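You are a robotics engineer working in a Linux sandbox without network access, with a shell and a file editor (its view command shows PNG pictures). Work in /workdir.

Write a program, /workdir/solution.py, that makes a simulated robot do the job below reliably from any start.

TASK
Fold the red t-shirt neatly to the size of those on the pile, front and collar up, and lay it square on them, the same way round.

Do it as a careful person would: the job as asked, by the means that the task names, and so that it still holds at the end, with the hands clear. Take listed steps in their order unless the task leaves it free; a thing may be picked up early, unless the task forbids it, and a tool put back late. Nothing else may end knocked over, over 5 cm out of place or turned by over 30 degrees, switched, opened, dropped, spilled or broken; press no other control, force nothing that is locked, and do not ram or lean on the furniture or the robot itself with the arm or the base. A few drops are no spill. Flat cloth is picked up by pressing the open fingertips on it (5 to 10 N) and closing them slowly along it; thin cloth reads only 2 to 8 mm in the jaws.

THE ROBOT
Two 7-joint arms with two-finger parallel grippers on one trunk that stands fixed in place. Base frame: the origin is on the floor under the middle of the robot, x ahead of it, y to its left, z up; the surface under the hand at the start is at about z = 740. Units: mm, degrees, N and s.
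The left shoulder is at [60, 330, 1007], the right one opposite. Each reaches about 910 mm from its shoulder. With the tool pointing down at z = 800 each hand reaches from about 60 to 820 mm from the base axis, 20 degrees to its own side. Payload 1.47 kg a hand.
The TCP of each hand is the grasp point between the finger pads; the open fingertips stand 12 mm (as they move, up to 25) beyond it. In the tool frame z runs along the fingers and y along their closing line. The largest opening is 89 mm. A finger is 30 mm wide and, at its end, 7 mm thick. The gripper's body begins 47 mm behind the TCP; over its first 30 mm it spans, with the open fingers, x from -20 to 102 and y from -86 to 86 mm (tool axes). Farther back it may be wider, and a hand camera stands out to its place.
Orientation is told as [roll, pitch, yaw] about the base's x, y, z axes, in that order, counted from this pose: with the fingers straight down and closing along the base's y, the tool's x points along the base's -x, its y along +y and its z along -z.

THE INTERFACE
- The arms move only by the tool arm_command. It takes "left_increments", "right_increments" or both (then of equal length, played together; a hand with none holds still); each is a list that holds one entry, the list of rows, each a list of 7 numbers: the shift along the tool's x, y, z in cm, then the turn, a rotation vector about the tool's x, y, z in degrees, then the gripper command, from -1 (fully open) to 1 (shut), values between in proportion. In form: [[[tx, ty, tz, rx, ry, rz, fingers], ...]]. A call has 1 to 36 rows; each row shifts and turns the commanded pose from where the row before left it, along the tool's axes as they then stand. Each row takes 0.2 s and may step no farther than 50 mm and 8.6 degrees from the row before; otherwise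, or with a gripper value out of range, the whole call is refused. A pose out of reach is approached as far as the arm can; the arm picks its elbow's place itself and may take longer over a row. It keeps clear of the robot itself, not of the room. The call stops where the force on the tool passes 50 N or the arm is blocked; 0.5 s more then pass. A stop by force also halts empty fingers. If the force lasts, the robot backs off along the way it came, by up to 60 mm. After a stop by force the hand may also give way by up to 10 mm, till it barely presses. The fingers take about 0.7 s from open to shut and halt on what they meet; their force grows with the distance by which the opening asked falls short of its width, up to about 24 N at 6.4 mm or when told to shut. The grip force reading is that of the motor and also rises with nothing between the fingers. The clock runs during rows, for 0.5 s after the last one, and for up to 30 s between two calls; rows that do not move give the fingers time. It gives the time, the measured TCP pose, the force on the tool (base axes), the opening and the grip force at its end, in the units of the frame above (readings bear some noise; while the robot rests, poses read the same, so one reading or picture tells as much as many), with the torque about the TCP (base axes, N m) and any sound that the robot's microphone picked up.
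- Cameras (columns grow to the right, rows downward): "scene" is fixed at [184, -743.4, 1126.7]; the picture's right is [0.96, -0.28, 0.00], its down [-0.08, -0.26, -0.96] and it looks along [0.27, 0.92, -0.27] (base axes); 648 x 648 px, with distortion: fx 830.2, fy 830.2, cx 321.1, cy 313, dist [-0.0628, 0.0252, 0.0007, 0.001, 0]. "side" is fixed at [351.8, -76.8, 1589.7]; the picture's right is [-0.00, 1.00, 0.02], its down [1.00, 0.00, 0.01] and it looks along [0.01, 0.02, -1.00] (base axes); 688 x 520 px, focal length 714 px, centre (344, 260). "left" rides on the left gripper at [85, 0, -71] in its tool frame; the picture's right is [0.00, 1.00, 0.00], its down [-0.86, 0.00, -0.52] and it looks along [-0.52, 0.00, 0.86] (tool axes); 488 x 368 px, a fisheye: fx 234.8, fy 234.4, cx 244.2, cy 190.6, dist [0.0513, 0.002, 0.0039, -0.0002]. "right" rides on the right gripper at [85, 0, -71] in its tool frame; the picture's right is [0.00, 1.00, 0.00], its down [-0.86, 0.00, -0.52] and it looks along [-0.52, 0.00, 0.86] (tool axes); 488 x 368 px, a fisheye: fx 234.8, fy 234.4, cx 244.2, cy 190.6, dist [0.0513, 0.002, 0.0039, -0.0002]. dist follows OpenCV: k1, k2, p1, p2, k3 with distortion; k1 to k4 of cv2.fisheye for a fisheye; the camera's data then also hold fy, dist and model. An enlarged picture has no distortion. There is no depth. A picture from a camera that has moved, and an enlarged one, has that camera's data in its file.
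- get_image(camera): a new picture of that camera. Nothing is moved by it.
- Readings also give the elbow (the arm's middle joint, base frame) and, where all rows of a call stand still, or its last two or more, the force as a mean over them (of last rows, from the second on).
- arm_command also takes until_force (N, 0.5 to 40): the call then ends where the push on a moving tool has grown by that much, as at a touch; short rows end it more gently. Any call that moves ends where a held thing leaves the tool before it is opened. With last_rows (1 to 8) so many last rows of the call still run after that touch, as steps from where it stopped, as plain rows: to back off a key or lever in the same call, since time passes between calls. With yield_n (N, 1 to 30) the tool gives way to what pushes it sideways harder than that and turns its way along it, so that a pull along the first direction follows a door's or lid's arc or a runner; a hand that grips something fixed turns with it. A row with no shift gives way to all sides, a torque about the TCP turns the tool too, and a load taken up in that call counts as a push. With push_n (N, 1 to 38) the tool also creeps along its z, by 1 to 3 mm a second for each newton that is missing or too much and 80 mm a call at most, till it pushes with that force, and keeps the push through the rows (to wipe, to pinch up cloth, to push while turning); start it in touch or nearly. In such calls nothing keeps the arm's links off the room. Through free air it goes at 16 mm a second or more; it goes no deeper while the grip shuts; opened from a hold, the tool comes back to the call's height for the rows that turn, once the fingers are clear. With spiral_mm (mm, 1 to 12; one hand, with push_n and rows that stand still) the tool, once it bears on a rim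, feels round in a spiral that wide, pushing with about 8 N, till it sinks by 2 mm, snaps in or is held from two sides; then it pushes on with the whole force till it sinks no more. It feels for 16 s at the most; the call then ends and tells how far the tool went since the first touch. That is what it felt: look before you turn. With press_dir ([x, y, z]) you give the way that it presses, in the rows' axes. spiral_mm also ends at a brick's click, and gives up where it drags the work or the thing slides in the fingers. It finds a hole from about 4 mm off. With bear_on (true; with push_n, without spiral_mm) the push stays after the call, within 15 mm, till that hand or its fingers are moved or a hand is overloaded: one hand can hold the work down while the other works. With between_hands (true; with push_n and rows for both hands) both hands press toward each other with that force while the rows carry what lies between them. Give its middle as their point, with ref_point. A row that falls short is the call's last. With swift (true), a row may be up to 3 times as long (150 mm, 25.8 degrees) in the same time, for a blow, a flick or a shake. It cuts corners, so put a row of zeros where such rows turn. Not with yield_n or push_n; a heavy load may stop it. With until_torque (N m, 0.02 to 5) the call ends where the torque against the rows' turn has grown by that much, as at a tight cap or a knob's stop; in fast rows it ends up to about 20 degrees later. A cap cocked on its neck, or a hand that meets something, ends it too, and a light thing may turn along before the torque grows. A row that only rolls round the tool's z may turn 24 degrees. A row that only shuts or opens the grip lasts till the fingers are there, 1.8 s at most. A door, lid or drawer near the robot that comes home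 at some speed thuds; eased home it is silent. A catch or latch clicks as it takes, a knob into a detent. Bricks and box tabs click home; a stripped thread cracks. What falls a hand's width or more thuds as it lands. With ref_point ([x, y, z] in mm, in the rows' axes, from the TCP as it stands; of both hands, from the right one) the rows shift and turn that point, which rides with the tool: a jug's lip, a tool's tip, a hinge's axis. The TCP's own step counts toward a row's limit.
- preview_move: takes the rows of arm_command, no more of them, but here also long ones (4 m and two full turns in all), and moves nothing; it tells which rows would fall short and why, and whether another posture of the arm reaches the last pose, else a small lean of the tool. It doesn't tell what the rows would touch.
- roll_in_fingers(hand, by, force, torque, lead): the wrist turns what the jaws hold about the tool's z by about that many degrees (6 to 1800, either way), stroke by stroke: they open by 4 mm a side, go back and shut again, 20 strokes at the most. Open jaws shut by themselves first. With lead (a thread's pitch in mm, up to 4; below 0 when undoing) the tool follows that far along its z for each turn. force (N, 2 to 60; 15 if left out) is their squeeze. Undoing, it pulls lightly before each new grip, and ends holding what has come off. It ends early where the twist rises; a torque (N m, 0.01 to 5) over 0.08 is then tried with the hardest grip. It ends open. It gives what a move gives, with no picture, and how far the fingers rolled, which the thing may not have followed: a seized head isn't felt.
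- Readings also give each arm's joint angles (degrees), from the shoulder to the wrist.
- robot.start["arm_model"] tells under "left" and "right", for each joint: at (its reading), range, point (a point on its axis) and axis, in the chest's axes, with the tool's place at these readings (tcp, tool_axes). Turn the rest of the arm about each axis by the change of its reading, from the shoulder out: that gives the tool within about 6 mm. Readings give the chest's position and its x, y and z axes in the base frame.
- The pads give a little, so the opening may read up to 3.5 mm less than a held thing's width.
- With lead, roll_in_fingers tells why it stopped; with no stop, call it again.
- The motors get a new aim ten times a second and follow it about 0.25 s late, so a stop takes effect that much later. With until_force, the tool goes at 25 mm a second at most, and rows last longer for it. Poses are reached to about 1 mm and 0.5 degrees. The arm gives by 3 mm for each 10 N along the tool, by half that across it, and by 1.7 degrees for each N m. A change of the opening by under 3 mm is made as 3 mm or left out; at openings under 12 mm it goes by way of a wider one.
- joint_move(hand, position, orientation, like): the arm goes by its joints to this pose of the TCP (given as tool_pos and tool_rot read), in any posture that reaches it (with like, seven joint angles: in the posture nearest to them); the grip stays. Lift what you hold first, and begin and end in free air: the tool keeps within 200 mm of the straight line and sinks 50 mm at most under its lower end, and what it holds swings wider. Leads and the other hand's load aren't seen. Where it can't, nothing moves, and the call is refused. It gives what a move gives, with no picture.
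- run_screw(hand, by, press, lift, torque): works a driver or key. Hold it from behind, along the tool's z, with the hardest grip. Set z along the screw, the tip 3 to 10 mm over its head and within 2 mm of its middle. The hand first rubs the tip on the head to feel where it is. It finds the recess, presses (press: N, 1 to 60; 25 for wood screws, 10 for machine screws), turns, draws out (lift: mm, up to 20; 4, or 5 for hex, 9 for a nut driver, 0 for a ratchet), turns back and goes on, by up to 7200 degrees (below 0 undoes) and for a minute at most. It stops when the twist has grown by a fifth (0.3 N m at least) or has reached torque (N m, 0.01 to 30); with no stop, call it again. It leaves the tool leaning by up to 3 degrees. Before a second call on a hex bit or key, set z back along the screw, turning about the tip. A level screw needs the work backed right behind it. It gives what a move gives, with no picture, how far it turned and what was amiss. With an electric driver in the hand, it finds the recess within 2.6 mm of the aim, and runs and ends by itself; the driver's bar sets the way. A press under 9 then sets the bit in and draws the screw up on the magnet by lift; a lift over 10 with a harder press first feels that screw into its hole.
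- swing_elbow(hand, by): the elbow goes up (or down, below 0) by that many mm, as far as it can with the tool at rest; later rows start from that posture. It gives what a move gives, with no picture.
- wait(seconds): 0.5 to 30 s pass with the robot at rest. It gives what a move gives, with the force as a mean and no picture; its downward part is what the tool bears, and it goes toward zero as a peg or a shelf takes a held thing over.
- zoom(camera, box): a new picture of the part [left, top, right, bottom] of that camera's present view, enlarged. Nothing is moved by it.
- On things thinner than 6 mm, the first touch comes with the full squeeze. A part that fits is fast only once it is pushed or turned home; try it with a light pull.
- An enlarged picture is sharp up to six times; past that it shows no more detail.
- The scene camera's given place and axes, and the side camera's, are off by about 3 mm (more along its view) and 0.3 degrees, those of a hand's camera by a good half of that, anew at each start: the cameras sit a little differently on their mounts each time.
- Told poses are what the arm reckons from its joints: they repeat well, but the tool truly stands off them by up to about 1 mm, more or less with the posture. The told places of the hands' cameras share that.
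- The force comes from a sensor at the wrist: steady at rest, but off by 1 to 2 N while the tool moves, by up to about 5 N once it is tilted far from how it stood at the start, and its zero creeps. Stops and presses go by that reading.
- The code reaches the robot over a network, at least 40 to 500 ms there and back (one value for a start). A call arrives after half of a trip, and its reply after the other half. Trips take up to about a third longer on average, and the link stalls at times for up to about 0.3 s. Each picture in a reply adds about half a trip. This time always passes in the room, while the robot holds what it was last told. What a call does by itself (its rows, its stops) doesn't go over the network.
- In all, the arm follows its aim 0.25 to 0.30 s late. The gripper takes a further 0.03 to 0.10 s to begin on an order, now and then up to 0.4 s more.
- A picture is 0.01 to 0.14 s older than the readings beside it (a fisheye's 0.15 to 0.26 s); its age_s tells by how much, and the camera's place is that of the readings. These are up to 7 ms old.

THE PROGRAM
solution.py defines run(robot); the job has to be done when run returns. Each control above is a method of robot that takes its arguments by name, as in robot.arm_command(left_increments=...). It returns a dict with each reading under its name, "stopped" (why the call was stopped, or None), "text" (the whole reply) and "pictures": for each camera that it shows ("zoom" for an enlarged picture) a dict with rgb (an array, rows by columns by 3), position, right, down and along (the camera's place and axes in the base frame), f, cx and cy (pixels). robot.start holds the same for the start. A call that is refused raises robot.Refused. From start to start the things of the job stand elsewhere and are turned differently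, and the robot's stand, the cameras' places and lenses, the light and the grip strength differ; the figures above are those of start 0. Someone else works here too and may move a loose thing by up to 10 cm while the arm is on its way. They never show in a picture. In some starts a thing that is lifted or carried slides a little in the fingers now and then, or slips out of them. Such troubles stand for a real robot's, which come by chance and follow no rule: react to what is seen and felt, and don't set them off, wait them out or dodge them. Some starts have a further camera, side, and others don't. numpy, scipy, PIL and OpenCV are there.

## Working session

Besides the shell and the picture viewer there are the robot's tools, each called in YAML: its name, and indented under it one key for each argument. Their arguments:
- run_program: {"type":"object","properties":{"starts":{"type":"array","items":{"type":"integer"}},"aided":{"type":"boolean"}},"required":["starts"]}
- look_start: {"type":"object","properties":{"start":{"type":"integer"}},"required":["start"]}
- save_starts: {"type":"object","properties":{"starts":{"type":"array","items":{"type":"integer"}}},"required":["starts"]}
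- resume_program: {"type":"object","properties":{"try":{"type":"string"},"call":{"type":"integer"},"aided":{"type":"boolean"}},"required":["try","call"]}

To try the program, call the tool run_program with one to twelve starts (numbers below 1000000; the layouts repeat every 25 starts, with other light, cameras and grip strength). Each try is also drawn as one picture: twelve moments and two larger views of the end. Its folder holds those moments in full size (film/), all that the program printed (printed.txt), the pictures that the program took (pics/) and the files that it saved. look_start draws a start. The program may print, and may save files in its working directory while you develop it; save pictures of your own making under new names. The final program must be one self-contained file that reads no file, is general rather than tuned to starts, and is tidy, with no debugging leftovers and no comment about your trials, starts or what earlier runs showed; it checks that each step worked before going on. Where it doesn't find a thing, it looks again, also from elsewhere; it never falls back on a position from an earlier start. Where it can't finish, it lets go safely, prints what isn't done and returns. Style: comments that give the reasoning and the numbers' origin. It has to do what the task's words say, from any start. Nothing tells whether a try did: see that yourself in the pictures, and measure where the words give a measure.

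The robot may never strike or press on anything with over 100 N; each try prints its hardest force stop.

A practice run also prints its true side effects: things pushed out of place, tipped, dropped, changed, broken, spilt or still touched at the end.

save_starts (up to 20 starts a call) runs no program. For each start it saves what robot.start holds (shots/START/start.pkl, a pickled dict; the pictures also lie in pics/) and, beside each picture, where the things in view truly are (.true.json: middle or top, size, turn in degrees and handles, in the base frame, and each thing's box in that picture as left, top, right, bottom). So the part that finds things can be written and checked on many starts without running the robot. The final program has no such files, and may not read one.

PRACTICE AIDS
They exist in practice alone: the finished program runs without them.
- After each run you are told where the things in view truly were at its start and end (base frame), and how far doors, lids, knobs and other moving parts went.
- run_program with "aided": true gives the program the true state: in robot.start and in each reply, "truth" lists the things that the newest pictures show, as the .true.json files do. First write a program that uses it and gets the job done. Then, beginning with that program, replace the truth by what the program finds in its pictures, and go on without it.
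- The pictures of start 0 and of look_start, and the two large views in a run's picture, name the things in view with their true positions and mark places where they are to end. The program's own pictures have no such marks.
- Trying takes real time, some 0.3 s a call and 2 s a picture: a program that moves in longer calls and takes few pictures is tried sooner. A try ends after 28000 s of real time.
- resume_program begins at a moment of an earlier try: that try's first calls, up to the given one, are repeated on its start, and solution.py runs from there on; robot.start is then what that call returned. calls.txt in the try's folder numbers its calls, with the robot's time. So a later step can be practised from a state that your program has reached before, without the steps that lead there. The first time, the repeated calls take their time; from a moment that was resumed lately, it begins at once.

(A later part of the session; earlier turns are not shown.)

```bash
cd /workdir && cat > tmp/lay.py <<'E'
import json,glob,pickle,numpy as np
for i in range(25):
    d={}
    for f in glob.glob(f'shots/{i}/pics/*.true.json'):
        for t in json.load(open(f))['things']:
            t=dict(t); t.pop('box',None); d[json.dumps(t)]=t
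    s=pickle.load(open(f'shots/{i}/start.pkl','rb'))
    out=f'{i:2d} '
    for t in d.values():
        if t['name']=='red t-shirt':
            c=np.array(t['centre']);n=np.array(t['neck']); oc=np.array(t['own_corners'])
            out+=f"shirt c={t['centre']} yaw={np.degrees(np.arctan2(*(n-c)[1::-1])):.1f} hemw={np.linalg.norm(oc[0]-oc[1]):.0f} "
    for t in d.values():
        if t['name']!='red t-shirt': out+=f"| {t['name'][:6]} {t['centre']} {t.get('size')} {t.get('yaw')} "
    print(out, list(s['pictures']), s['chest position'])
E
python3 tmp/lay.py
```

```text
 0 shirt c=[487.0, -90.0, 742.0] yaw=0.0 hemw=364 | folded [465.0, -513.0, 771.0] [215.0, 244.0, 21.0] -97.0 | folded [474.0, -516.0, 750.0] [215.0, 244.0, 21.0] -100.0  ['scene', 'right', 'left', 'side'] [0.0, -0.1, 1007.0]
 1 shirt c=[492.0, 83.0, 742.0] yaw=6.4 hemw=365 | folded [344.0, -378.0, 771.0] [215.0, 244.0, 21.0] -90.0 | folded [353.0, -375.0, 750.0] [215.0, 244.0, 21.0] -93.0  ['scene', 'right', 'left', 'side'] [0.1, 0.1, 1006.9]
 2 shirt c=[464.0, 27.0, 742.0] yaw=-1.8 hemw=365 | folded [404.0, -424.0, 771.0] [215.0, 244.0, 21.0] -88.0 | folded [413.0, -420.0, 750.0] [215.0, 244.0, 21.0] -91.0  ['scene', 'right', 'left', 'side'] [0.1, -0.1, 1007.0]
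 3 shirt c=[522.0, 91.0, 742.0] yaw=0.5 hemw=365 | folded [432.0, -365.0, 771.0] [215.0, 244.0, 21.0] -101.0 | folded [441.0, -368.0, 750.0] [215.0, 244.0, 21.0] -104.0  ['scene', 'right', 'left', 'side'] [-0.1, -0.1, 1006.9]
 4 shirt c=[490.0, 82.0, 742.0] yaw=0.5 hemw=365 | folded [440.0, -375.0, 771.0] [215.0, 244.0, 21.0] -78.0 | folded [451.0, -362.0, 750.0] [215.0, 244.0, 21.0] -80.0  ['scene', 'right', 'left', 'side'] [-0.0, -0.0, 1007.2]
 5 shirt c=[532.0, 107.0, 742.0] yaw=5.1 hemw=364 | folded [415.0, -363.0, 771.0] [215.0, 244.0, 21.0] -94.0 | folded [424.0, -364.0, 750.0] [215.0, 244.0, 21.0] -97.0  ['scene', 'right', 'left', 'side'] [0.0, 0.1, 1007.0]
 6 shirt c=[465.0, 47.0, 742.0] yaw=1.0 hemw=365 | folded [455.0, -434.0, 771.0] [215.0, 244.0, 21.0] -90.0 | folded [464.0, -430.0, 750.0] [215.0, 244.0, 21.0] -92.0  ['scene', 'right', 'left', 'side'] [0.0, -0.1, 1006.9]
 7 shirt c=[484.0, 166.0, 742.0] yaw=6.7 hemw=364 | folded [450.0, -340.0, 771.0] [215.0, 244.0, 21.0] -81.0 | folded [462.0, -328.0, 750.0] [215.0, 244.0, 21.0] -84.0  ['scene', 'right', 'left', 'side'] [-0.0, 0.0, 1007.0]
 8 shirt c=[529.0, 61.0, 742.0] yaw=6.4 hemw=365 | folded [372.0, -420.0, 771.0] [215.0, 244.0, 21.0] -81.0 | folded [384.0, -409.0, 750.0] [215.0, 244.0, 21.0] -84.0  ['scene', 'right', 'left', 'side'] [-0.0, -0.1, 1007.0]
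 9 shirt c=[498.0, 52.0, 742.0] yaw=4.6 hemw=364 | folded [423.0, -411.0, 771.0] [215.0, 244.0, 21.0] -89.0 | folded [432.0, -407.0, 750.0] [215.0, 244.0, 21.0] -92.0  ['scene', 'right', 'left', 'side'] [-0.0, -0.0, 1007.0]
10 shirt c=[498.0, 42.0, 742.0] yaw=-1.8 hemw=365 | folded [546.0, -434.0, 771.0] [215.0, 244.0, 21.0] -105.0 | folded [556.0, -436.0, 750.0] [215.0, 244.0, 21.0] -107.0  ['scene', 'right', 'left', 'side'] [0.1, 0.1, 1006.9]
11 shirt c=[484.0, -63.0, 742.0] yaw=0.8 hemw=365 | folded [432.0, -511.0, 771.0] [215.0, 244.0, 21.0] -76.0 | folded [442.0, -498.0, 750.0] [215.0, 244.0, 21.0] -79.0  ['scene', 'right', 'left', 'side'] [-0.2, 0.1, 1007.1]
12 shirt c=[510.0, 91.0, 742.0] yaw=-0.5 hemw=365 | folded [426.0, -341.0, 771.0] [215.0, 244.0, 21.0] -104.0 | folded [435.0, -342.0, 750.0] [215.0, 244.0, 21.0] -107.0  ['scene', 'right', 'left', 'side'] [-0.1, 0.2, 1006.9]
13 shirt c=[482.0, -8.0, 742.0] yaw=2.0 hemw=365 | folded [521.0, -482.0, 771.0] [215.0, 244.0, 21.0] -80.0 | folded [533.0, -470.0, 750.0] [215.0, 244.0, 21.0] -83.0  ['scene', 'right', 'left', 'side'] [0.0, -0.1, 1007.0]
14 shirt c=[496.0, 172.0, 742.0] yaw=-7.7 hemw=364 | folded [544.0, -336.0, 771.0] [215.0, 244.0, 21.0] -71.0 | folded [553.0, -323.0, 750.0] [215.0, 244.0, 21.0] -74.0  ['scene', 'right', 'left', 'side'] [0.0, 0.1, 1007.2]
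15 shirt c=[504.0, 41.0, 742.0] yaw=1.5 hemw=364 | folded [433.0, -437.0, 771.0] [215.0, 244.0, 21.0] -66.0 | folded [441.0, -428.0, 750.0] [215.0, 244.0, 21.0] -69.0  ['scene', 'right', 'left', 'side'] [-0.1, -0.0, 1006.9]
16 shirt c=[470.0, 139.0, 742.0] yaw=-2.3 hemw=364 | folded [423.0, -307.0, 771.0] [215.0, 244.0, 21.0] -81.0 | folded [435.0, -295.0, 750.0] [215.0, 244.0, 21.0] -84.0  ['scene', 'right', 'left', 'side'] [-0.1, -0.0, 1007.0]
17 shirt c=[525.0, 170.0, 742.0] yaw=5.9 hemw=365 | folded [392.0, -316.0, 771.0] [215.0, 244.0, 21.0] -63.0 | folded [399.0, -308.0, 750.0] [215.0, 244.0, 21.0] -66.0  ['scene', 'right', 'left', 'side'] [-0.1, 0.0, 1006.9]
18 shirt c=[499.0, 40.0, 742.0] yaw=-2.3 hemw=364 | folded [414.0, -414.0, 771.0] [215.0, 244.0, 21.0] -108.0 | folded [424.0, -413.0, 750.0] [215.0, 244.0, 21.0] -111.0  ['scene', 'right', 'left', 'side'] [-0.1, 0.1, 1006.9]
19 shirt c=[500.0, 43.0, 742.0] yaw=2.3 hemw=364 | folded [344.0, -318.0, 771.0] [215.0, 244.0, 21.0] -87.0 | folded [354.0, -312.0, 750.0] [215.0, 244.0, 21.0] -90.0  ['scene', 'right', 'left', 'side'] [0.1, 0.1, 1007.0]
20 shirt c=[497.0, 132.0, 742.0] yaw=-0.5 hemw=365 | folded [375.0, -321.0, 771.0] [215.0, 244.0, 21.0] -106.0 | folded [385.0, -321.0, 750.0] [215.0, 244.0, 21.0] -109.0  ['scene', 'right', 'left', 'side'] [-0.1, 0.2, 1007.0]
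21 shirt c=[487.0, 10.0, 742.0] yaw=0.0 hemw=364 | folded [374.0, -400.0, 771.0] [215.0, 244.0, 21.0] -106.0 | folded [383.0, -400.0, 750.0] [215.0, 244.0, 21.0] -109.0  ['scene', 'right', 'left', 'side'] [0.1, -0.0, 1006.9]
22 shirt c=[470.0, -11.0, 742.0] yaw=-0.5 hemw=365 | folded [361.0, -476.0, 771.0] [215.0, 244.0, 21.0] -94.0 | folded [371.0, -477.0, 750.0] [215.0, 244.0, 21.0] -97.0  ['scene', 'right', 'left', 'side'] [-0.1, 0.0, 1006.9]
23 shirt c=[509.0, 93.0, 742.0] yaw=-1.8 hemw=365 | folded [479.0, -378.0, 771.0] [215.0, 244.0, 21.0] -76.0 | folded [489.0, -365.0, 750.0] [215.0, 244.0, 21.0] -78.0  ['scene', 'right', 'left', 'side'] [0.1, 0.0, 1006.8]
24 shirt c=[496.0, 65.0, 742.0] yaw=5.1 hemw=364 | folded [508.0, -425.0, 771.0] [215.0, 244.0, 21.0] -86.0 | folded [519.0, -418.0, 750.0] [215.0, 244.0, 21.0] -89.0  ['scene', 'right', 'left', 'side'] [-0.0, -0.0, 1007.0]
```

```bash
cd /workdir && cat > tmp/geo.py <<'E'
import numpy as np, cv2
def project(p, P):
    d=np.asarray(P,float)-np.asarray(p['position'])
    x=d@np.asarray(p['right']);y=d@np.asarray(p['down']);z=d@np.asarray(p['along'])
    m=p.get('model'); f=p['f']; fy=p.get('fy',f)
    if m=='fisheye':
        r=np.hypot(x,y); th=np.arctan2(r,z); k=p['dist']
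        td=th*(1+k[0]*th**2+k[1]*th**4+k[2]*th**6+k[3]*th**8)
        s=td/np.maximum(r,1e-9); a=x*s;b=y*s; ok=th<1.25
    else:
        zz=np.maximum(z,1e-6); a=x/zz;b=y/zz; ok=(z>1)&(a*a+b*b<1)
        if m=='radial':
            k=p['dist']; r2=a*a+b*b; g=1+k[0]*r2+k[1]*r2**2+k[4]*r2**3
            a,b=a*g+2*k[2]*a*b+k[3]*(r2+2*a*a), b*g+k[2]*(r2+2*b*b)+2*k[3]*a*b
    return f*a+p['cx'], fy*b+p['cy'], ok
def ortho(p,z,xr=(100,900),yr=(-750,550),res=1.0):
    xs=np.arange(xr[1],xr[0],-res); ys=np.arange(yr[1],yr[0],-res)
    X,Y=np.meshgrid(xs,ys,indexing='ij')
    u,v,ok=project(p,np.stack([X,Y,np.full_like(X,z)],-1))
    u[~ok]=-9
    return cv2.remap(p['rgb'],u.astype('f4'),v.astype('f4'),cv2.INTER_LINEAR)
def grid(im,xr,yr,res,step=50):
    im=im.copy()
    for x in range(int(np.ceil(xr[0]/step))*step,int(xr[1]),step):
        r=int((xr[1]-x)/res); 
        im[min(r,im.shape[0]-1),::4]=(0,255,255); cv2.putText(im,str(x),(0,r-2),0,.35,(0,0,255),1)
    for y in range(int(np.ceil(yr[0]/step))*step,int(yr[1]),step):
        c=int((yr[1]-y)/res); im[::4,min(c,im.shape[1]-1)]=(0,255,255); cv2.putText(im,str(y),(c+1,10),0,.35,(0,0,255),1)
    return im
E
cat > tmp/o1.py <<'E'
import sys; sys.path.insert(0,'tmp')
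from geo import *; import pickle
s=pickle.load(open('shots/0/start.pkl','rb'))
xr=(120,950);yr=(-800,650)
a=grid(ortho(s['pictures']['right'],744,xr,yr),xr,yr,1)
b=grid(ortho(s['pictures']['left'],744,xr,yr),xr,yr,1)
cv2.imwrite('tmp/o.png',np.vstack([a,b])[:,:,::-1])
s=pickle.load(open('shots/3/start.pkl','rb'))
xr=(280,600);yr=(-530,-210)
a=grid(ortho(s['pictures']['side'],778,xr,yr,.5),xr,yr,.5)
b=grid(ortho(s['pictures']['right'],778,xr,yr,.5),xr,yr,.5)
s=pickle.load(open('shots/4/start.pkl','rb'))
c=cv2.resize(s['pictures']['scene']['rgb'][300:480,300:540],None,fx=1280/240,fy=1280/240,interpolation=cv2.INTER_CUBIC)
cv2.imwrite('tmp/o2.png',np.vstack([np.hstack([a,b]),c])[:,:,::-1])
E
python3 tmp/o1.py
```

```text
(no output)
```

View /workdir/tmp/o.png

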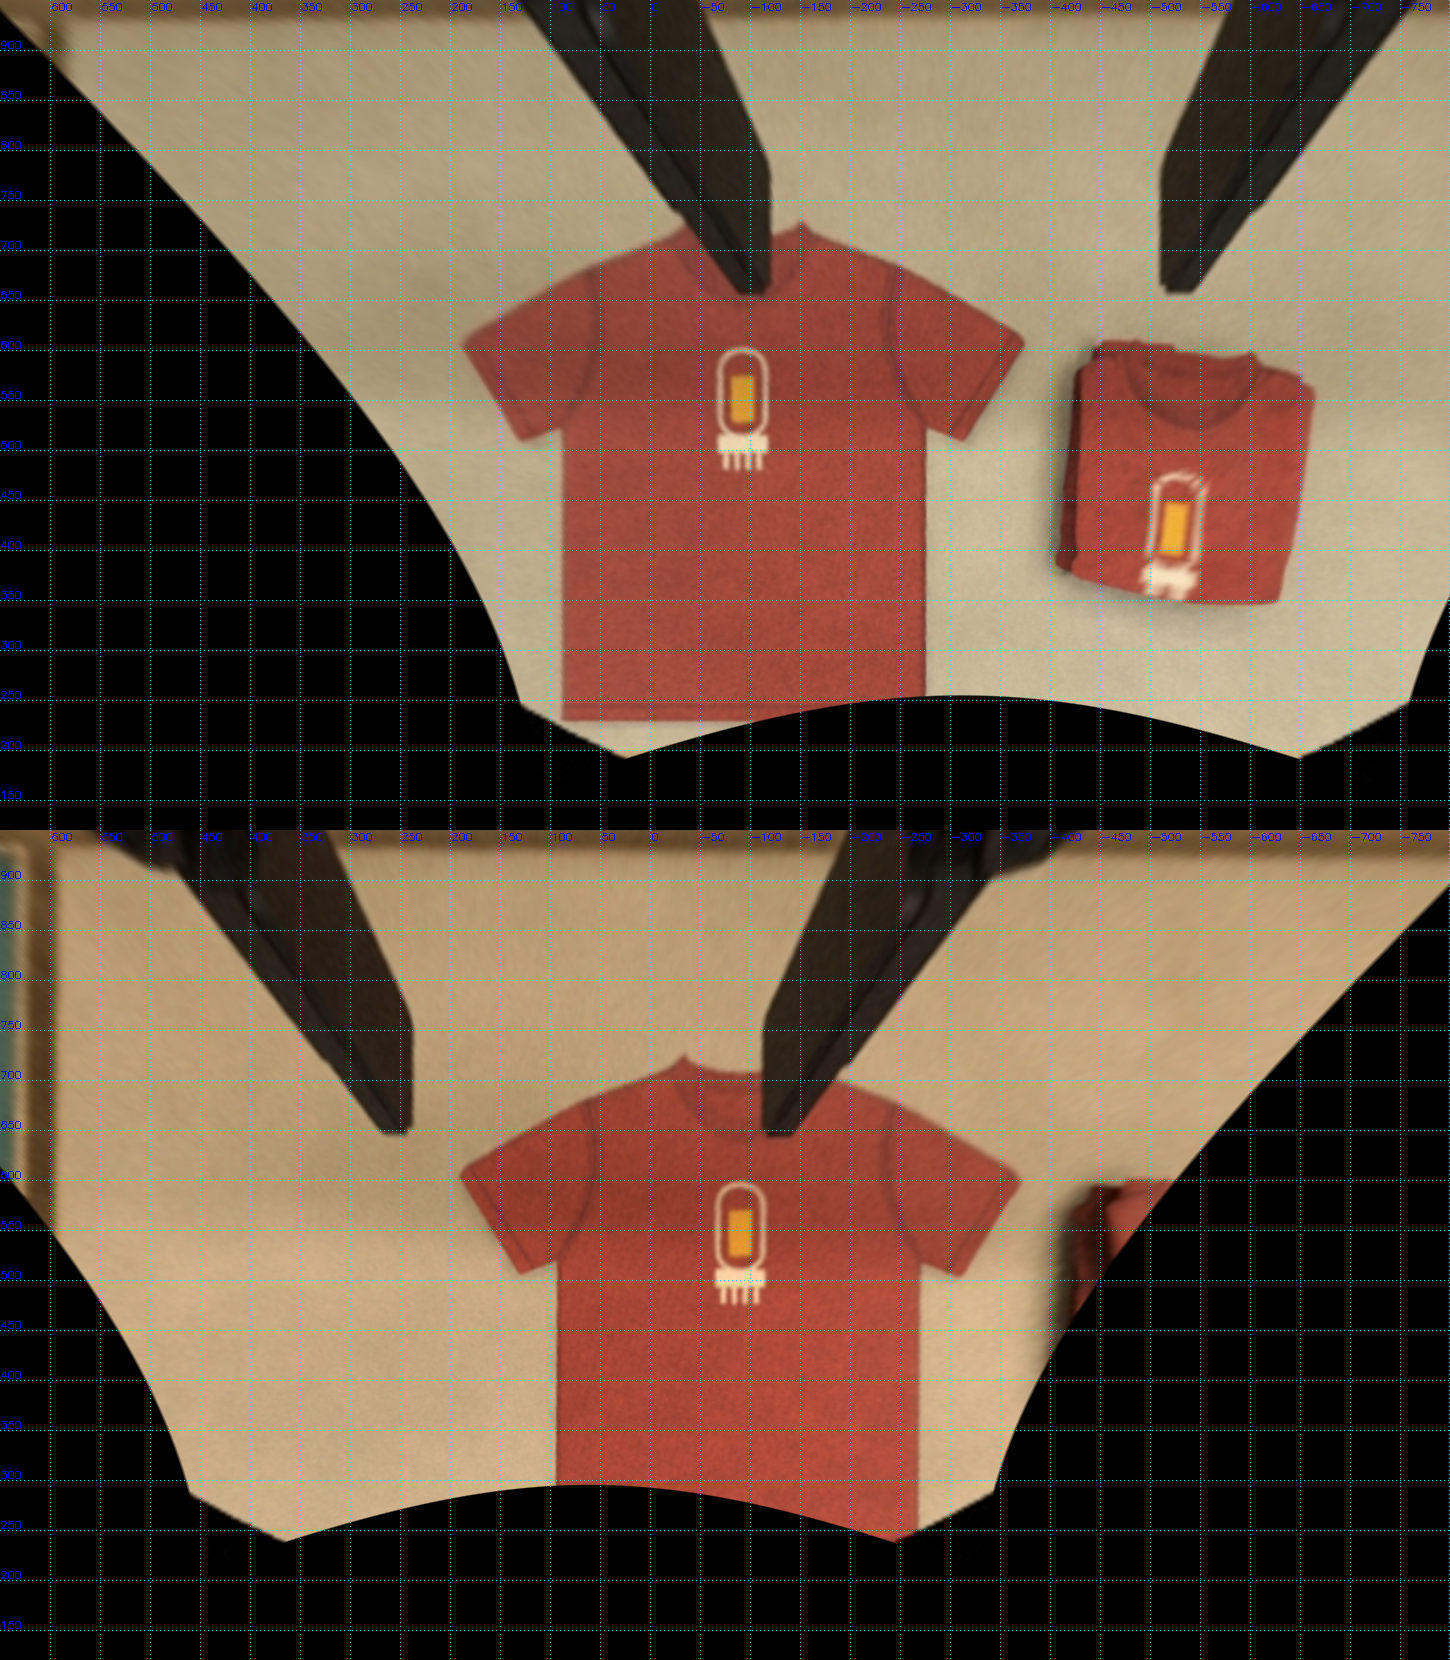

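View /workdir/tmp/o2.png

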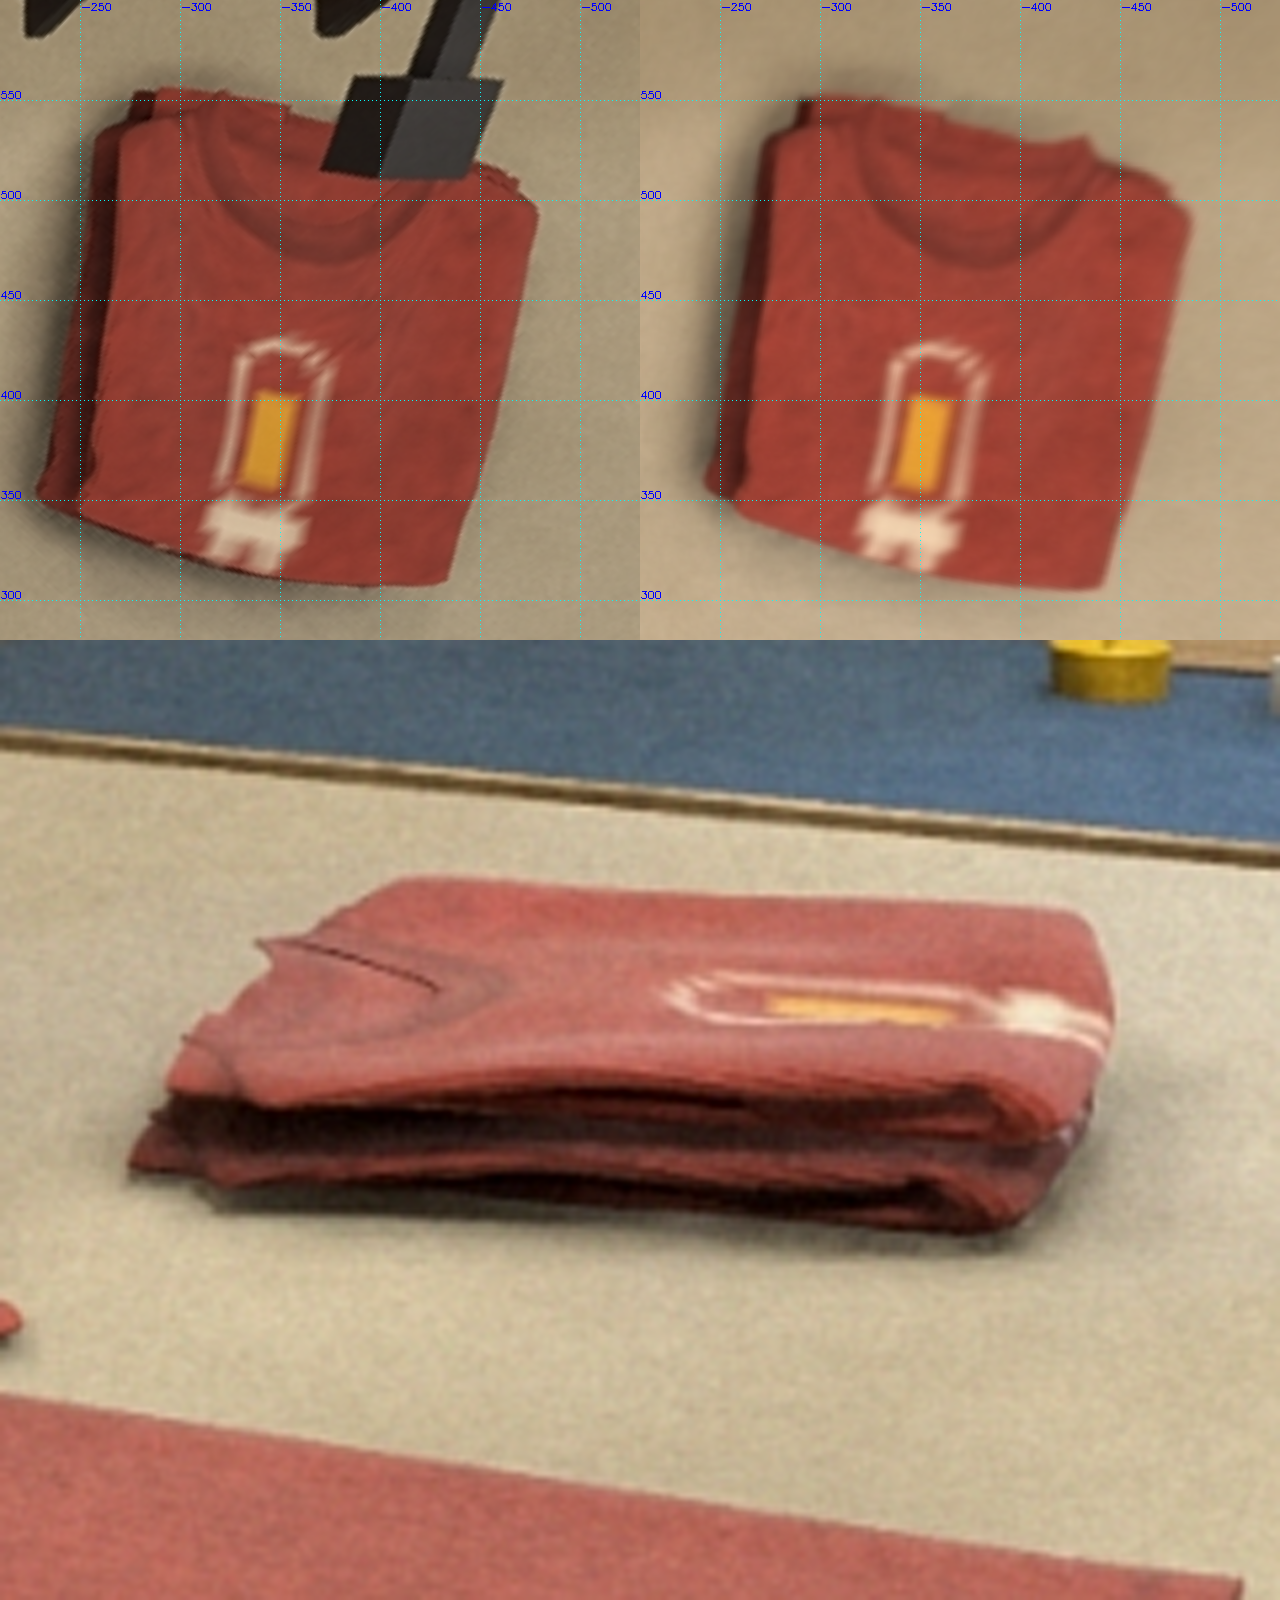

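```bash
mkdir -p /workdir/dev && cd /workdir && cat > dev/lib.py <<'E'
import time, pickle
import numpy as np, cv2
from scipy.spatial.transform import Rotation as Rot, Slerp
DOWN=np.diag([-1.,1.,-1.])
H=('left','right')
def ori(roll=0,pitch=0,yaw=0): return Rot.from_euler('xyz',[roll,pitch,yaw],degrees=True).as_matrix()@DOWN
def rotm(axis,deg):
    a=np.asarray(axis,float); return Rot.from_rotvec(a/np.linalg.norm(a)*np.radians(deg)).as_matrix()
def grip(w): return float(np.clip(1-2*w/89.,-1,1))
class Bot:
    def __init__(s,robot):
        s.r=robot; s.take(robot.start); s.w={h:(robot.start[h+'_width'] if robot.start[h+'_width']>15 else 0) for h in H}; s.n=0; s.t0=time.time()
    def take(s,o):
        if 'left_tool_pos' in o: s.o=o
        if 'truth' in o: s.truth=o['truth']
        return o
    def pos(s,h): return np.array(s.o[h+'_tool_pos'],float)
    def rot(s,h): return ori(*s.o[h+'_tool_rot'])
    def say(s,tag):
        o=s.o
        print(f"[{tag}] t={o['time_s']} real={time.time()-s.t0:.0f} stop={o['stopped']}")
        for h in H: print('    ',h,o[h+'_tool_pos'],o[h+'_tool_rot'],'F',o[h+'_ft_force'],'w',o[h+'_width'],o[h+'_grip_force'],'q',o[h+'_joint angles'])
    def play(s,paths,tag='',**kw):
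        """paths: hand -> list of (pos,R,width), one per row"""
        n=len(next(iter(paths.values())))
        for a in range(0,n,36):
            args={}
            for h,path in paths.items():
                p,R=(s.pos(h),s.rot(h)) if a==0 else path[a-1][:2]
                rows=[]
                for q,Q,w in path[a:a+36]:
                    rows.append([*(R.T@(q-p)/10),*np.degrees(Rot.from_matrix(R.T@Q).as_rotvec()),grip(w)]); p,R=q,Q; s.w[h]=w
                args[h+'_increments']=[[[float(v) for v in r] for r in rows]]
            o=s.take(s.r.arm_command(**args,**kw))
            if o['stopped']: break
        s.say(tag); return o
    def through(s,ways,step=40,turn=7,tag='',nmin=1,hold=0,**kw):
        """ways: hand -> list of waypoints (pos,R,width); None keeps the value"""
        cur={h:(s.pos(h),s.rot(h),s.w[h]) for h in ways}; paths={h:[] for h in ways}
        for k in range(len(next(iter(ways.values())))):
            nxt={h:tuple(c if v is None else (np.asarray(v,float) if i<2 else v) for i,(c,v) in enumerate(zip(cur[h],ways[h][k]))) for h in ways}
            rv={h:Rot.from_matrix(nxt[h][1]@cur[h][1].T).as_rotvec() for h in ways}
            n=int(np.ceil(max([nmin]+[max(np.linalg.norm(nxt[h][0]-cur[h][0])/step,np.degrees(np.linalg.norm(rv[h]))/turn) for h in ways])))
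            for h in ways:
                for i in range(1,n+1):
                    f=i/n
                    paths[h].append((cur[h][0]+(nxt[h][0]-cur[h][0])*f,Rot.from_rotvec(rv[h]*f).as_matrix()@cur[h][1],cur[h][2]+(nxt[h][2]-cur[h][2])*f))
            cur=nxt
        for h in ways: paths[h]+=[paths[h][-1]]*hold
        return s.play(paths,tag,**kw)
    def go(s,left=None,right=None,**kw):
        return s.through({h:[v] for h,v in (('left',left),('right',right)) if v is not None},**kw)
    def snap(s,tag,cams=('scene','side')):
        out={}
        for c in cams:
            o=s.take(s.r.get_image(camera=c)); out[c]=o['pictures'][c]
        s.n+=1
        pickle.dump(dict(pics=out,truth=getattr(s,'truth',None),o={k:v for k,v in s.o.items() if k!='pictures'}),open(f'snap_{s.n:02d}_{tag}.pkl','wb'))
        return out
    def things(s):
        t=s.truth; return t['things'] if isinstance(t,dict) else t
E
cat > dev/e1.py <<'E'
def run(robot):
    b=Bot(robot)
    print(robot.start.keys()); print(b.truth)
    sh=[t for t in b.things() if t['name']=='red t-shirt'][0]
    oc=np.array(sh['own_corners']); hem=(oc[0]+oc[1])/2; v=oc[0]-oc[1]; v[2]=0; v/=np.linalg.norm(v); u=np.array([v[1],-v[0],0]); yaw=np.degrees(np.arctan2(u[1],u[0]))
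    def P(a,c,z): p=hem+a*u+c*v; p[2]=z; return p
    R=ori(yaw=yaw)
    b.go(left=(P(450,107,900),R,40),right=(P(22,-60,900),R,40),tag='over')
    o=b.go(left=(P(450,107,785),R,40),right=(P(22,107,785),R,40),tag='low')
    print(o['text'], list(o.get('pictures',{})))
    for h in H:
        p=b.pos(h); p[2]=750
        o=b.through({h:[(p,None,None)]},step=4,until_force=3,tag='touch '+h)
        print(o['text'])
    b.snap('touch',('scene','side','left','right'))
    o=b.go(left=(None,None,None),right=(None,None,None),nmin=4,push_n=7,tag='press'); print(o['text'])
    o=b.go(left=(None,None,0),right=(None,None,0),nmin=10,hold=2,push_n=7,tag='close'); print(o['text'])
    b.snap('closed',('scene','side','left','right'))
    b.go(left=(P(452,97,830),R,0),right=(P(20,97,830),R,0),step=15,tag='lift')
    b.snap('lift1',('scene','side','left','right'))
    b.go(left=(P(452,30,960),R,0),right=(P(20,30,960),R,0),step=20,tag='lift')
    b.snap('lift2',('scene','side','left','right'))
    print(b.truth)
E
cat dev/lib.py dev/e1.py > solution.py
```

```text
(no output)
```

run_program:
  starts: [2]
  aided: true

```text
start 2: the program ran to its end; ended at 29 s after 24 calls; force stops 0; side effects: shop tee is still touched; picture: runs/003_start2/film.png
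truly, at the start (base frame, mm): red t-shirt middle [464.0, 27.0, 742.0], its own corners (two of the hem, then the upper outer ends) [[210.0, 218.0, 742.0], [199.0, -147.0, 743.0], [582.0, -252.0, 743.0], [600.0, 297.0, 743.0]], the middle of its top edge [688.0, 20.0, 742.0], 100% lying open; folded red t-shirt middle [404.0, -424.0, 771.0], turned -88.0 degrees; folded red t-shirt middle [413.0, -420.0, 750.0], turned -91.0 degrees
truly, at the end (base frame, mm): red t-shirt middle [465.0, 13.0, 830.0], its own corners (two of the hem, then the upper outer ends) [[205.0, 71.0, 884.0], [203.0, -75.0, 742.0], [585.0, -186.0, 743.0], [595.0, 66.0, 790.0]], the middle of its top edge [690.0, 23.0, 848.0], 47% lying open
02]
right_width: 40.9
right_grip_force: 1.0
right_joint angles: [105.2, 30.0, -35.6, 120.0, 28.1, 38.2, -127.4]
right_elbow: [41.0, -144.9, 1238.9]
left joints allow a turn about the tool's z of: [40.0, -240.0]
right joints allow a turn about the tool's z of: [200.0, -110.0]
chest position: [-0.1, -0.2, 1007.0]
chest axes: [[1.0, 0.0, 0.0002], [0.0, 1.0, 0.0001], [-0.0002, -0.0001, 1.0]]
[close] t=20.1 real=175 stop=None
     left [659.9, 128.4, 767.0] [-0.1, -0.3, -1.9] F [-1.1, -0.6, 7.2] w 3.6 28.1 q [28.2, 46.0, -12.6, 85.1, 11.8, 49.9, -170.1]
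     right [230.4, 144.1, 767.2] [0.3, -0.1, -2.0] F [0.8, 0.1, 7.0] w 4.0 10.4 q [104.9, 29.8, -35.3, 120.0, 27.9, 38.0, -127.2]
time_s: 20.1
left_tool_pos: [659.9, 128.4, 767.0]
left_tool_rot: [-0.1, -0.3, -1.9]
left_ft_force: [-1.1, -0.6, 7.2]
left_mean force: [-0.84, -0.58, 7.18]
left_wrist_torque: [0.02, 0.07, 0.0]
left_width: 3.6
left_grip_force: 28.1
left_joint angles: [28.2, 46.0, -12.6, 85.1, 11.8, 49.9, -170.1]
left_elbow: [282.0, 223.9, 1173.9]
right_tool_pos: [230.4, 144.1, 767.2]
right_tool_rot: [0.3, -0.1, -2.0]
right_ft_force: [0.8, 0.1, 7.0]
right_mean force: [0.67, 0.03, 6.95]
right_wrist_torque: [0.07, 0.02, 0.0]
right_width: 4.0
right_grip_force: 10.4
right_joint angles: [104.9, 29.8, -35.3, 120.0, 27.9, 38.0, -127.2]
right_elbow: [42.1, -144.9, 1239.9]
left joints allow a turn about the tool's z of: [40.0, -250.0]
right joints allow a turn about the tool's z of: [200.0, -110.0]
chest position: [-0.1, -0.2, 1007.0]
chest axes: [[1.0, 0.0, 0.0002], [0.0, 1.0, 0.0001], [-0.0002, -0.0001, 1.0]]
[lift] t=23.8 real=233 stop=None
     left [658.0, 120.0, 825.8] [0.5, 0.3, -1.8] F [-0.4, -0.1, 0.0] w 3.6 28.1 q [28.8, 41.3, -12.7, 82.4, 9.4, 57.8, -167.6]
     right [227.1, 130.3, 825.1] [-0.2, 0.2, -1.7] F [0.4, -0.3, -0.3] w 4.0 9.6 q [108.6, 20.0, -40.0, 122.1, 18.5, 44.1, -121.5]
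[lift] t=27.6 real=281 stop=None
     left [656.6, 52.0, 959.8] [-0.2, -0.2, -1.7] F [-0.6, -0.2, -0.1] w 3.6 27.6 q [32.4, 41.0, -12.9, 60.6, 8.7, 79.0, -160.8]
     right [225.5, 65.2, 960.6] [-0.1, 0.1, -1.7] F [0.9, -0.2, -0.7] w 4.0 9.8 q [113.8, -10.2, -44.4, 125.8, -7.9, 61.8, -104.6]
[{'name': 'red t-shirt', 'centre': [465.0, 13.0, 830.0], 'corners': [[203.0, -75.0, 742.0], [585.0, -186.0, 743.0], [706.0, 39.0, 905.0], [206.0, 72.0, 930.0]], 'top_z': 952.0, 'own_corners': [[205.0, 71.0, 884.0], [203.0, -75.0, 742.0], [585.0, -186.0, 743.0], [595.0, 65.0, 790.0]], 'lies_open': 0.47, 'neck': [690.0, 23.0, 848.0]}]
```

```bash
cd /workdir && ls -R runs/003_start2 | head -70 && cat runs/003_start2/calls.txt && grep -A2 '^\[' runs/003_start2/printed.txt | cut -c1-220 && sed -n 1,75p runs/003_start2/printed.txt | cut -c1-300
```

```text
runs/003_start2:
calls.txt
film
film.png
pics
printed.txt
snap_01_touch.pkl
snap_02_closed.pkl
snap_03_lift1.pkl
snap_04_lift2.pkl
solution.py

runs/003_start2/film:
00_0s.png
01_7s.png
02_7s.png
03_9s.png
04_20s.png
05_20s.png
06_20s.png
07_20s.png
08_24s.png
09_28s.png
10_28s.png
11_29s.png

runs/003_start2/pics:
000_left.json
000_left.png
000_right.json
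000_right.png
000_scene.json
000_scene.png
000_side.json
000_side.png
006_scene.json
006_scene.png
007_side.json
007_side.png
008_left.json
008_left.png
009_right.json
009_right.png
013_scene.json
013_scene.png
014_side.json
014_side.png
015_left.json
015_left.png
016_right.json
016_right.png
018_scene.json
018_scene.png
019_side.json
019_side.png
020_left.json
020_left.png
021_right.json
021_right.png
023_scene.json
023_scene.png
024_side.json
024_side.png
025_left.json
025_left.png
026_right.json
026_right.png
1 2.5 s arm_command
2 4.5 s arm_command
3 6.8 s arm_command
4 8.9 s arm_command
5 9.1 s get_image
6 9.5 s get_image
7 9.9 s get_image
8 10.2 s get_image
9 11.9 s arm_command
10 20.1 s arm_command
11 20.4 s get_image
12 20.7 s get_image
13 21.1 s get_image
14 21.5 s get_image
15 23.8 s arm_command
16 24.0 s get_image
17 24.4 s get_image
18 24.8 s get_image
19 25.1 s get_image
20 27.6 s arm_command
21 27.9 s get_image
22 28.2 s get_image
23 28.6 s get_image
24 29.0 s get_image
[{'name': 'red t-shirt', 'centre': [464.0, 27.0, 742.0], 'corners': [[199.0, -147.0, 743.0], [582.0, -252.0, 743.0], [600.0, 297.0, 743.0], [210.0, 218.0, 742.0]], 'top_z': 748.0, 'own_corners': [[210.0, 218.0, 742.0], [
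[over] t=2.5 real=4 stop=None
     left [657.4, 128.7, 899.1] [-0.2, 0.1, -1.8] F [-0.1, 0.0, 0.9] w 39.3 0.1 q [28.8, 35.7, -14.2, 79.4, 9.2, 66.1, -168.4]
     right [224.5, -25.3, 900.0] [0.0, 0.0, -1.9] F [0.1, -0.8, -0.3] w 40.3 0.1 q [105.1, -25.3, -42.0, 146.9, -20.7, 54.2, -99.8]
[low] t=4.5 real=6 stop=None
     left [658.3, 130.2, 786.3] [0.1, 0.0, -1.8] F [0.1, -0.1, 0.1] w 39.6 0.0 q [29.0, 44.0, -13.7, 85.1, 11.9, 52.4, -170.1]
     right [230.2, 141.6, 784.9] [-0.2, 0.0, -2.0] F [0.3, -0.6, -0.3] w 40.3 0.0 q [107.3, 27.8, -38.3, 120.1, 26.2, 40.6, -126.2]
--
[touch left] t=6.8 real=17 stop=stopped in row 8 (left hand): the force on the tool changed by as much as was asked; the commanded pose now lies on the row's line, as far along as the tool got
     left [658.4, 129.3, 767.0] [0.1, 0.0, -1.8] F [-0.2, 0.0, 1.5] w 39.6 0.4 q [28.5, 45.9, -12.9, 85.1, 11.9, 50.4, -170.1]
     right [229.4, 142.4, 784.8] [0.0, 0.0, -1.9] F [-0.1, -0.6, -0.2] w 40.3 0.1 q [107.3, 27.8, -38.1, 120.1, 26.3, 40.4, -126.2]
--
[touch right] t=8.9 real=36 stop=stopped in row 7 (right hand): the force on the tool changed by as much as was asked; the commanded pose now lies on the row's line, as far along as the tool got
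     left [658.3, 129.3, 767.2] [0.1, 0.0, -1.8] F [0.1, -0.2, 1.2] w 39.6 0.3 q [28.5, 45.9, -12.9, 85.1, 11.9, 50.4, -170.0]
     right [229.9, 142.8, 767.3] [0.1, 0.0, -1.9] F [0.1, -0.2, 1.4] w 40.3 0.3 q [105.3, 29.9, -35.8, 120.0, 28.0, 38.3, -127.3]
--
[press] t=11.9 real=71 stop=None
     left [659.6, 129.1, 766.1] [0.1, -0.1, -1.8] F [-1.6, 0.6, 6.3] w 39.6 0.6 q [28.3, 46.1, -12.8, 84.9, 11.9, 50.3, -170.1]
     right [230.0, 143.1, 766.5] [0.1, -0.1, -1.9] F [0.1, -1.7, 8.1] w 40.9 1.0 q [105.2, 30.0, -35.6, 120.0, 28.1, 38.2, -127.4]
--
[close] t=20.1 real=175 stop=None
     left [659.9, 128.4, 767.0] [-0.1, -0.3, -1.9] F [-1.1, -0.6, 7.2] w 3.6 28.1 q [28.2, 46.0, -12.6, 85.1, 11.8, 49.9, -170.1]
     right [230.4, 144.1, 767.2] [0.3, -0.1, -2.0] F [0.8, 0.1, 7.0] w 4.0 10.4 q [104.9, 29.8, -35.3, 120.0, 27.9, 38.0, -127.2]
--
[lift] t=23.8 real=233 stop=None
     left [658.0, 120.0, 825.8] [0.5, 0.3, -1.8] F [-0.4, -0.1, 0.0] w 3.6 28.1 q [28.8, 41.3, -12.7, 82.4, 9.4, 57.8, -167.6]
     right [227.1, 130.3, 825.1] [-0.2, 0.2, -1.7] F [0.4, -0.3, -0.3] w 4.0 9.6 q [108.6, 20.0, -40.0, 122.1, 18.5, 44.1, -121.5]
[lift] t=27.6 real=281 stop=None
     left [656.6, 52.0, 959.8] [-0.2, -0.2, -1.7] F [-0.6, -0.2, -0.1] w 3.6 27.6 q [32.4, 41.0, -12.9, 60.6, 8.7, 79.0, -160.8]
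     right [225.5, 65.2, 960.6] [-0.1, 0.1, -1.7] F [0.9, -0.2, -0.7] w 4.0 9.8 q [113.8, -10.2, -44.4, 125.8, -7.9, 61.8, -104.6]
[{'name': 'red t-shirt', 'centre': [465.0, 13.0, 830.0], 'corners': [[203.0, -75.0, 742.0], [585.0, -186.0, 743.0], [706.0, 39.0, 905.0], [206.0, 72.0, 930.0]], 'top_z': 952.0, 'own_corners': [[205.0, 71.0, 884.0], [203.
dict_keys(['stopped', 'text', 'time_s', 'left_tool_pos', 'left_tool_rot', 'left_ft_force', 'left_wrist_torque', 'left_width', 'left_grip_force', 'left_joint angles', 'left_elbow', 'right_tool_pos', 'right_tool_rot', 'right_ft_force', 'right_wrist_torque', 'right_width', 'right_grip_force', 'right_jo
[{'name': 'red t-shirt', 'centre': [464.0, 27.0, 742.0], 'corners': [[199.0, -147.0, 743.0], [582.0, -252.0, 743.0], [600.0, 297.0, 743.0], [210.0, 218.0, 742.0]], 'top_z': 748.0, 'own_corners': [[210.0, 218.0, 742.0], [199.0, -147.0, 743.0], [582.0, -252.0, 743.0], [600.0, 297.0, 743.0]], 'lies_ope
[over] t=2.5 real=4 stop=None
     left [657.4, 128.7, 899.1] [-0.2, 0.1, -1.8] F [-0.1, 0.0, 0.9] w 39.3 0.1 q [28.8, 35.7, -14.2, 79.4, 9.2, 66.1, -168.4]
     right [224.5, -25.3, 900.0] [0.0, 0.0, -1.9] F [0.1, -0.8, -0.3] w 40.3 0.1 q [105.1, -25.3, -42.0, 146.9, -20.7, 54.2, -99.8]
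[low] t=4.5 real=6 stop=None
     left [658.3, 130.2, 786.3] [0.1, 0.0, -1.8] F [0.1, -0.1, 0.1] w 39.6 0.0 q [29.0, 44.0, -13.7, 85.1, 11.9, 52.4, -170.1]
     right [230.2, 141.6, 784.9] [-0.2, 0.0, -2.0] F [0.3, -0.6, -0.3] w 40.3 0.0 q [107.3, 27.8, -38.3, 120.1, 26.2, 40.6, -126.2]
time_s: 4.5
left_tool_pos: [658.3, 130.2, 786.3]
left_tool_rot: [0.1, 0.0, -1.8]
left_ft_force: [0.1, -0.1, 0.1]
left_wrist_torque: [0.04, 0.0, 0.0]
left_width: 39.6
left_grip_force: 0.0
left_joint angles: [29.0, 44.0, -13.7, 85.1, 11.9, 52.4, -170.1]
left_elbow: [275.8, 225.0, 1182.0]
right_tool_pos: [230.2, 141.6, 784.9]
right_tool_rot: [-0.2, 0.0, -2.0]
right_ft_force: [0.3, -0.6, -0.3]
right_wrist_torque: [0.09, 0.03, 0.01]
right_width: 40.3
right_grip_force: 0.0
right_joint angles: [107.3, 27.8, -38.3, 120.1, 26.2, 40.6, -126.2]
right_elbow: [39.7, -155.1, 1246.9]
left joints allow a turn about the tool's z of: [30.0, -210.0]
right joints allow a turn about the tool's z of: [190.0, -110.0]
chest position: [0.1, 0.0, 1007.0]
chest axes: [[1.0, 0.0, 0.0], [0.0, 1.0, -0.0001], [0.0, 0.0001, 1.0]] []
[touch left] t=6.8 real=17 stop=stopped in row 8 (left hand): the force on the tool changed by as much as was asked; the commanded pose now lies on the row's line, as far along as the tool got
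     left [658.4, 129.3, 767.0] [0.1, 0.0, -1.8] F [-0.2, 0.0, 1.5] w 39.6 0.4 q [28.5, 45.9, -12.9, 85.1, 11.9, 50.4, -170.1]
     right [229.4, 142.4, 784.8] [0.0, 0.0, -1.9] F [-0.1, -0.6, -0.2] w 40.3 0.1 q [107.3, 27.8, -38.1, 120.1, 26.3, 40.4, -126.2]
time_s: 6.8
left_tool_pos: [658.4, 129.3, 767.0]
left_tool_rot: [0.1, 0.0, -1.8]
left_ft_force: [-0.2, 0.0, 1.5]
left_wrist_torque: [0.02, 0.02, 0.0]
left_width: 39.6
left_grip_force: 0.4
left_joint angles: [28.5, 45.9, -12.9, 85.1, 11.9, 50.4, -170.1]
left_elbow: [282.2, 223.0, 1174.2]
right_tool_pos: [229.4, 142.4, 784.8]
right_tool_rot: [0.0, 0.0, -1.9]
right_ft_force: [-0.1, -0.6, -0.2]
right_wrist_torque: [0.09, -0.01, 0.01]
right_width: 40.3
right_grip_force: 0.1
right_joint angles: [107.3, 27.8, -38.1, 120.1, 26.3, 40.4, -126.2]
right_elbow: [39.7, -155.1, 1246.9]
left joints allow a turn about the tool's z of: [40.0, -190.0]
chest position: [0.1, -0.1, 1007.0]
chest axes: [[1.0, 0.0, 0.0], [0.0, 1.0, 0.0], [0.0, 0.0, 1.0]]
stopped in row 8 (left hand): the force on the tool changed by as much as was asked; the commanded pose now lies on the row's line, as far along as the tool got
[touch right] t=8.9 real=36 stop=stopped in row 7 (right hand): the force on the tool changed by as much as was asked; the commanded pose now lies on the row's line, as far along as the tool got
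     left [658.3, 129.3, 767.2] [0.1, 0.0, -1.8] F [0.1, -0.2, 1.2] w 39.6 0.3 q [28.5, 45.9, -12.9, 85.1, 11.9, 50.4, -170.0]
     right [229.9, 142.8, 767.3] [0.1, 0.0, -1.9] F [0.1, -0.2, 1.4] w 40.3 0.3 q [105.3, 29.9, -35.8, 120.0, 28.0, 38.3, -127.3]
time_s: 8.9
left_tool_pos: [658.3, 129.3, 767.2]
left_tool_rot: [0.1, 0.0, -1.8]
left_ft_force: [0.1, -0.2, 1.2]
left_wrist_torque: [0.04, 0.0, 0.0]
left_width: 39.6
left_grip_force: 0.3
left_joint angles: [28.5, 45.9, -12.9, 85.1, 11.9, 50.4, -170.0]
left_elbow: [282.2, 223.0, 1174.2]
right_tool_pos: [229.9, 142.8, 767.3]
right_tool_rot: [0.1, 0.0, -1.9]
right_ft_force: [0.1, -0.2, 1.4]
right_wrist_torque: [0.05, 0.0, 0.01]
right_width: 40.3
right_grip_force: 0.3
right_joint angles: [105.3, 29.9, -35.8, 120.0, 28.0, 38.3, -127.3]
right_elbow: [41.0, -145.0, 1240.0]
right joints allow a turn about the tool's z of: [190.0, -110.0]
chest position: [0.1, -0.1, 1007.0]
```

View /workdir/runs/003_start2/film.png

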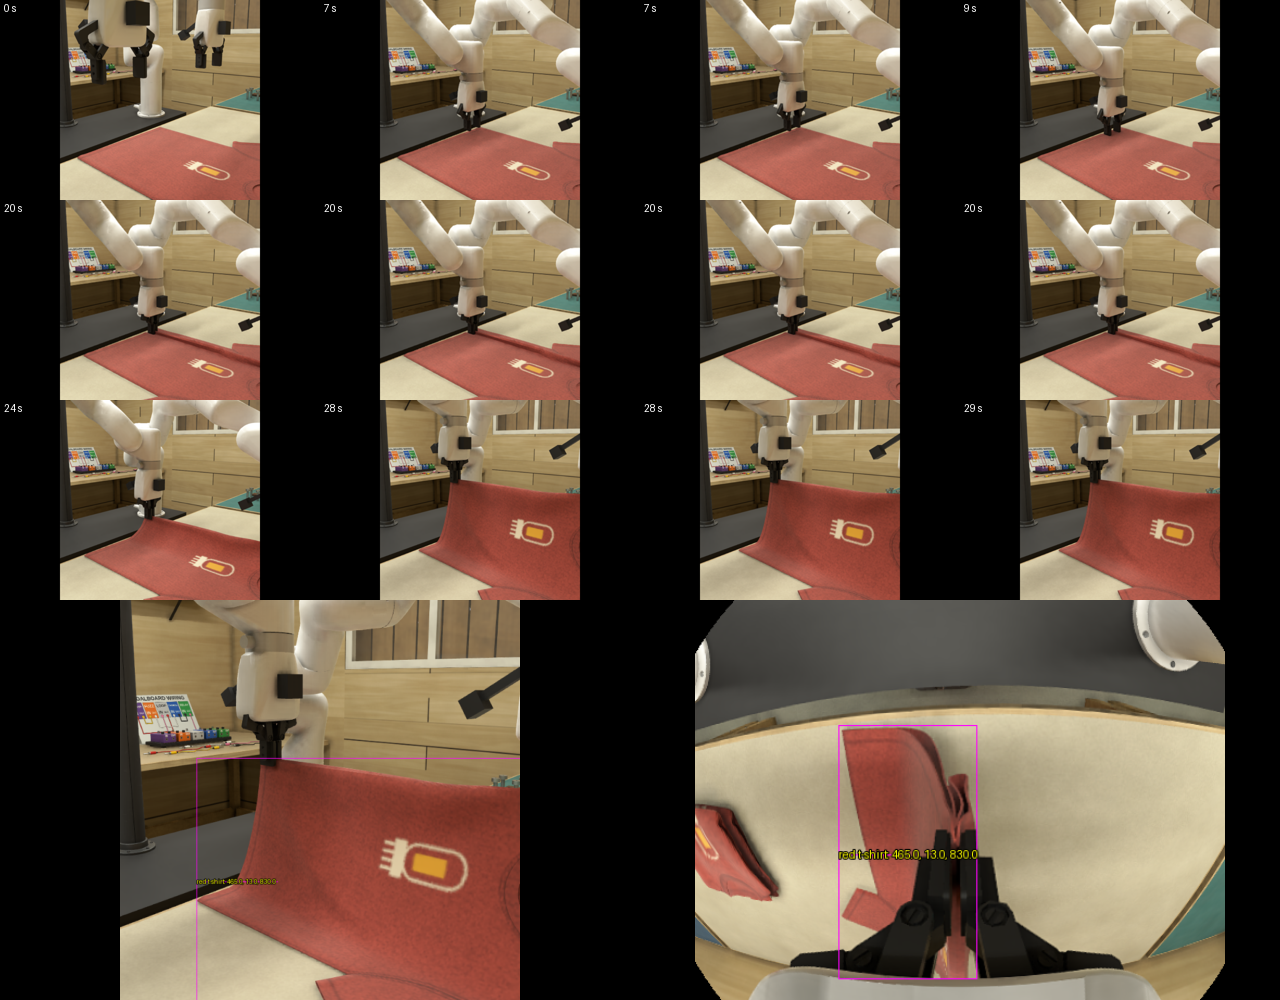

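```bash
cd /workdir && cat > tmp/sn.py <<'E'
import sys,glob,pickle,cv2,numpy as np
# usage: sn.py rundir [first [last]] [cams]
d=sys.argv[1]; fs=sorted(glob.glob(d+'/snap_*.pkl'))
a=int(sys.argv[2]) if len(sys.argv)>2 else 1; b=int(sys.argv[3]) if len(sys.argv)>3 else 99
cams=sys.argv[4].split(',') if len(sys.argv)>4 else None
ims=[]
for f in fs[a-1:b]:
    s=pickle.load(open(f,'rb'))
    for c,p in s['pics'].items():
        if cams and c not in cams: continue
        im=p['rgb']; k=min(480/im.shape[1],380/im.shape[0]); im=cv2.resize(im,None,fx=k,fy=k,interpolation=cv2.INTER_AREA)
        t=np.zeros((380,480,3),np.uint8); t[:im.shape[0],:im.shape[1]]=im
        cv2.putText(t,f.split('snap_')[1][:-4]+' '+c,(3,14),0,.5,(0,255,255),1); ims.append(t)
n=min(4,len(ims))
while len(ims)%n: ims.append(np.zeros_like(ims[0]))
cv2.imwrite('tmp/s.png',np.vstack([np.hstack(ims[i:i+n]) for i in range(0,len(ims),n)])[:,:,::-1])
E
python3 tmp/sn.py runs/003_start2 2 4
```

```text
(no output)
```

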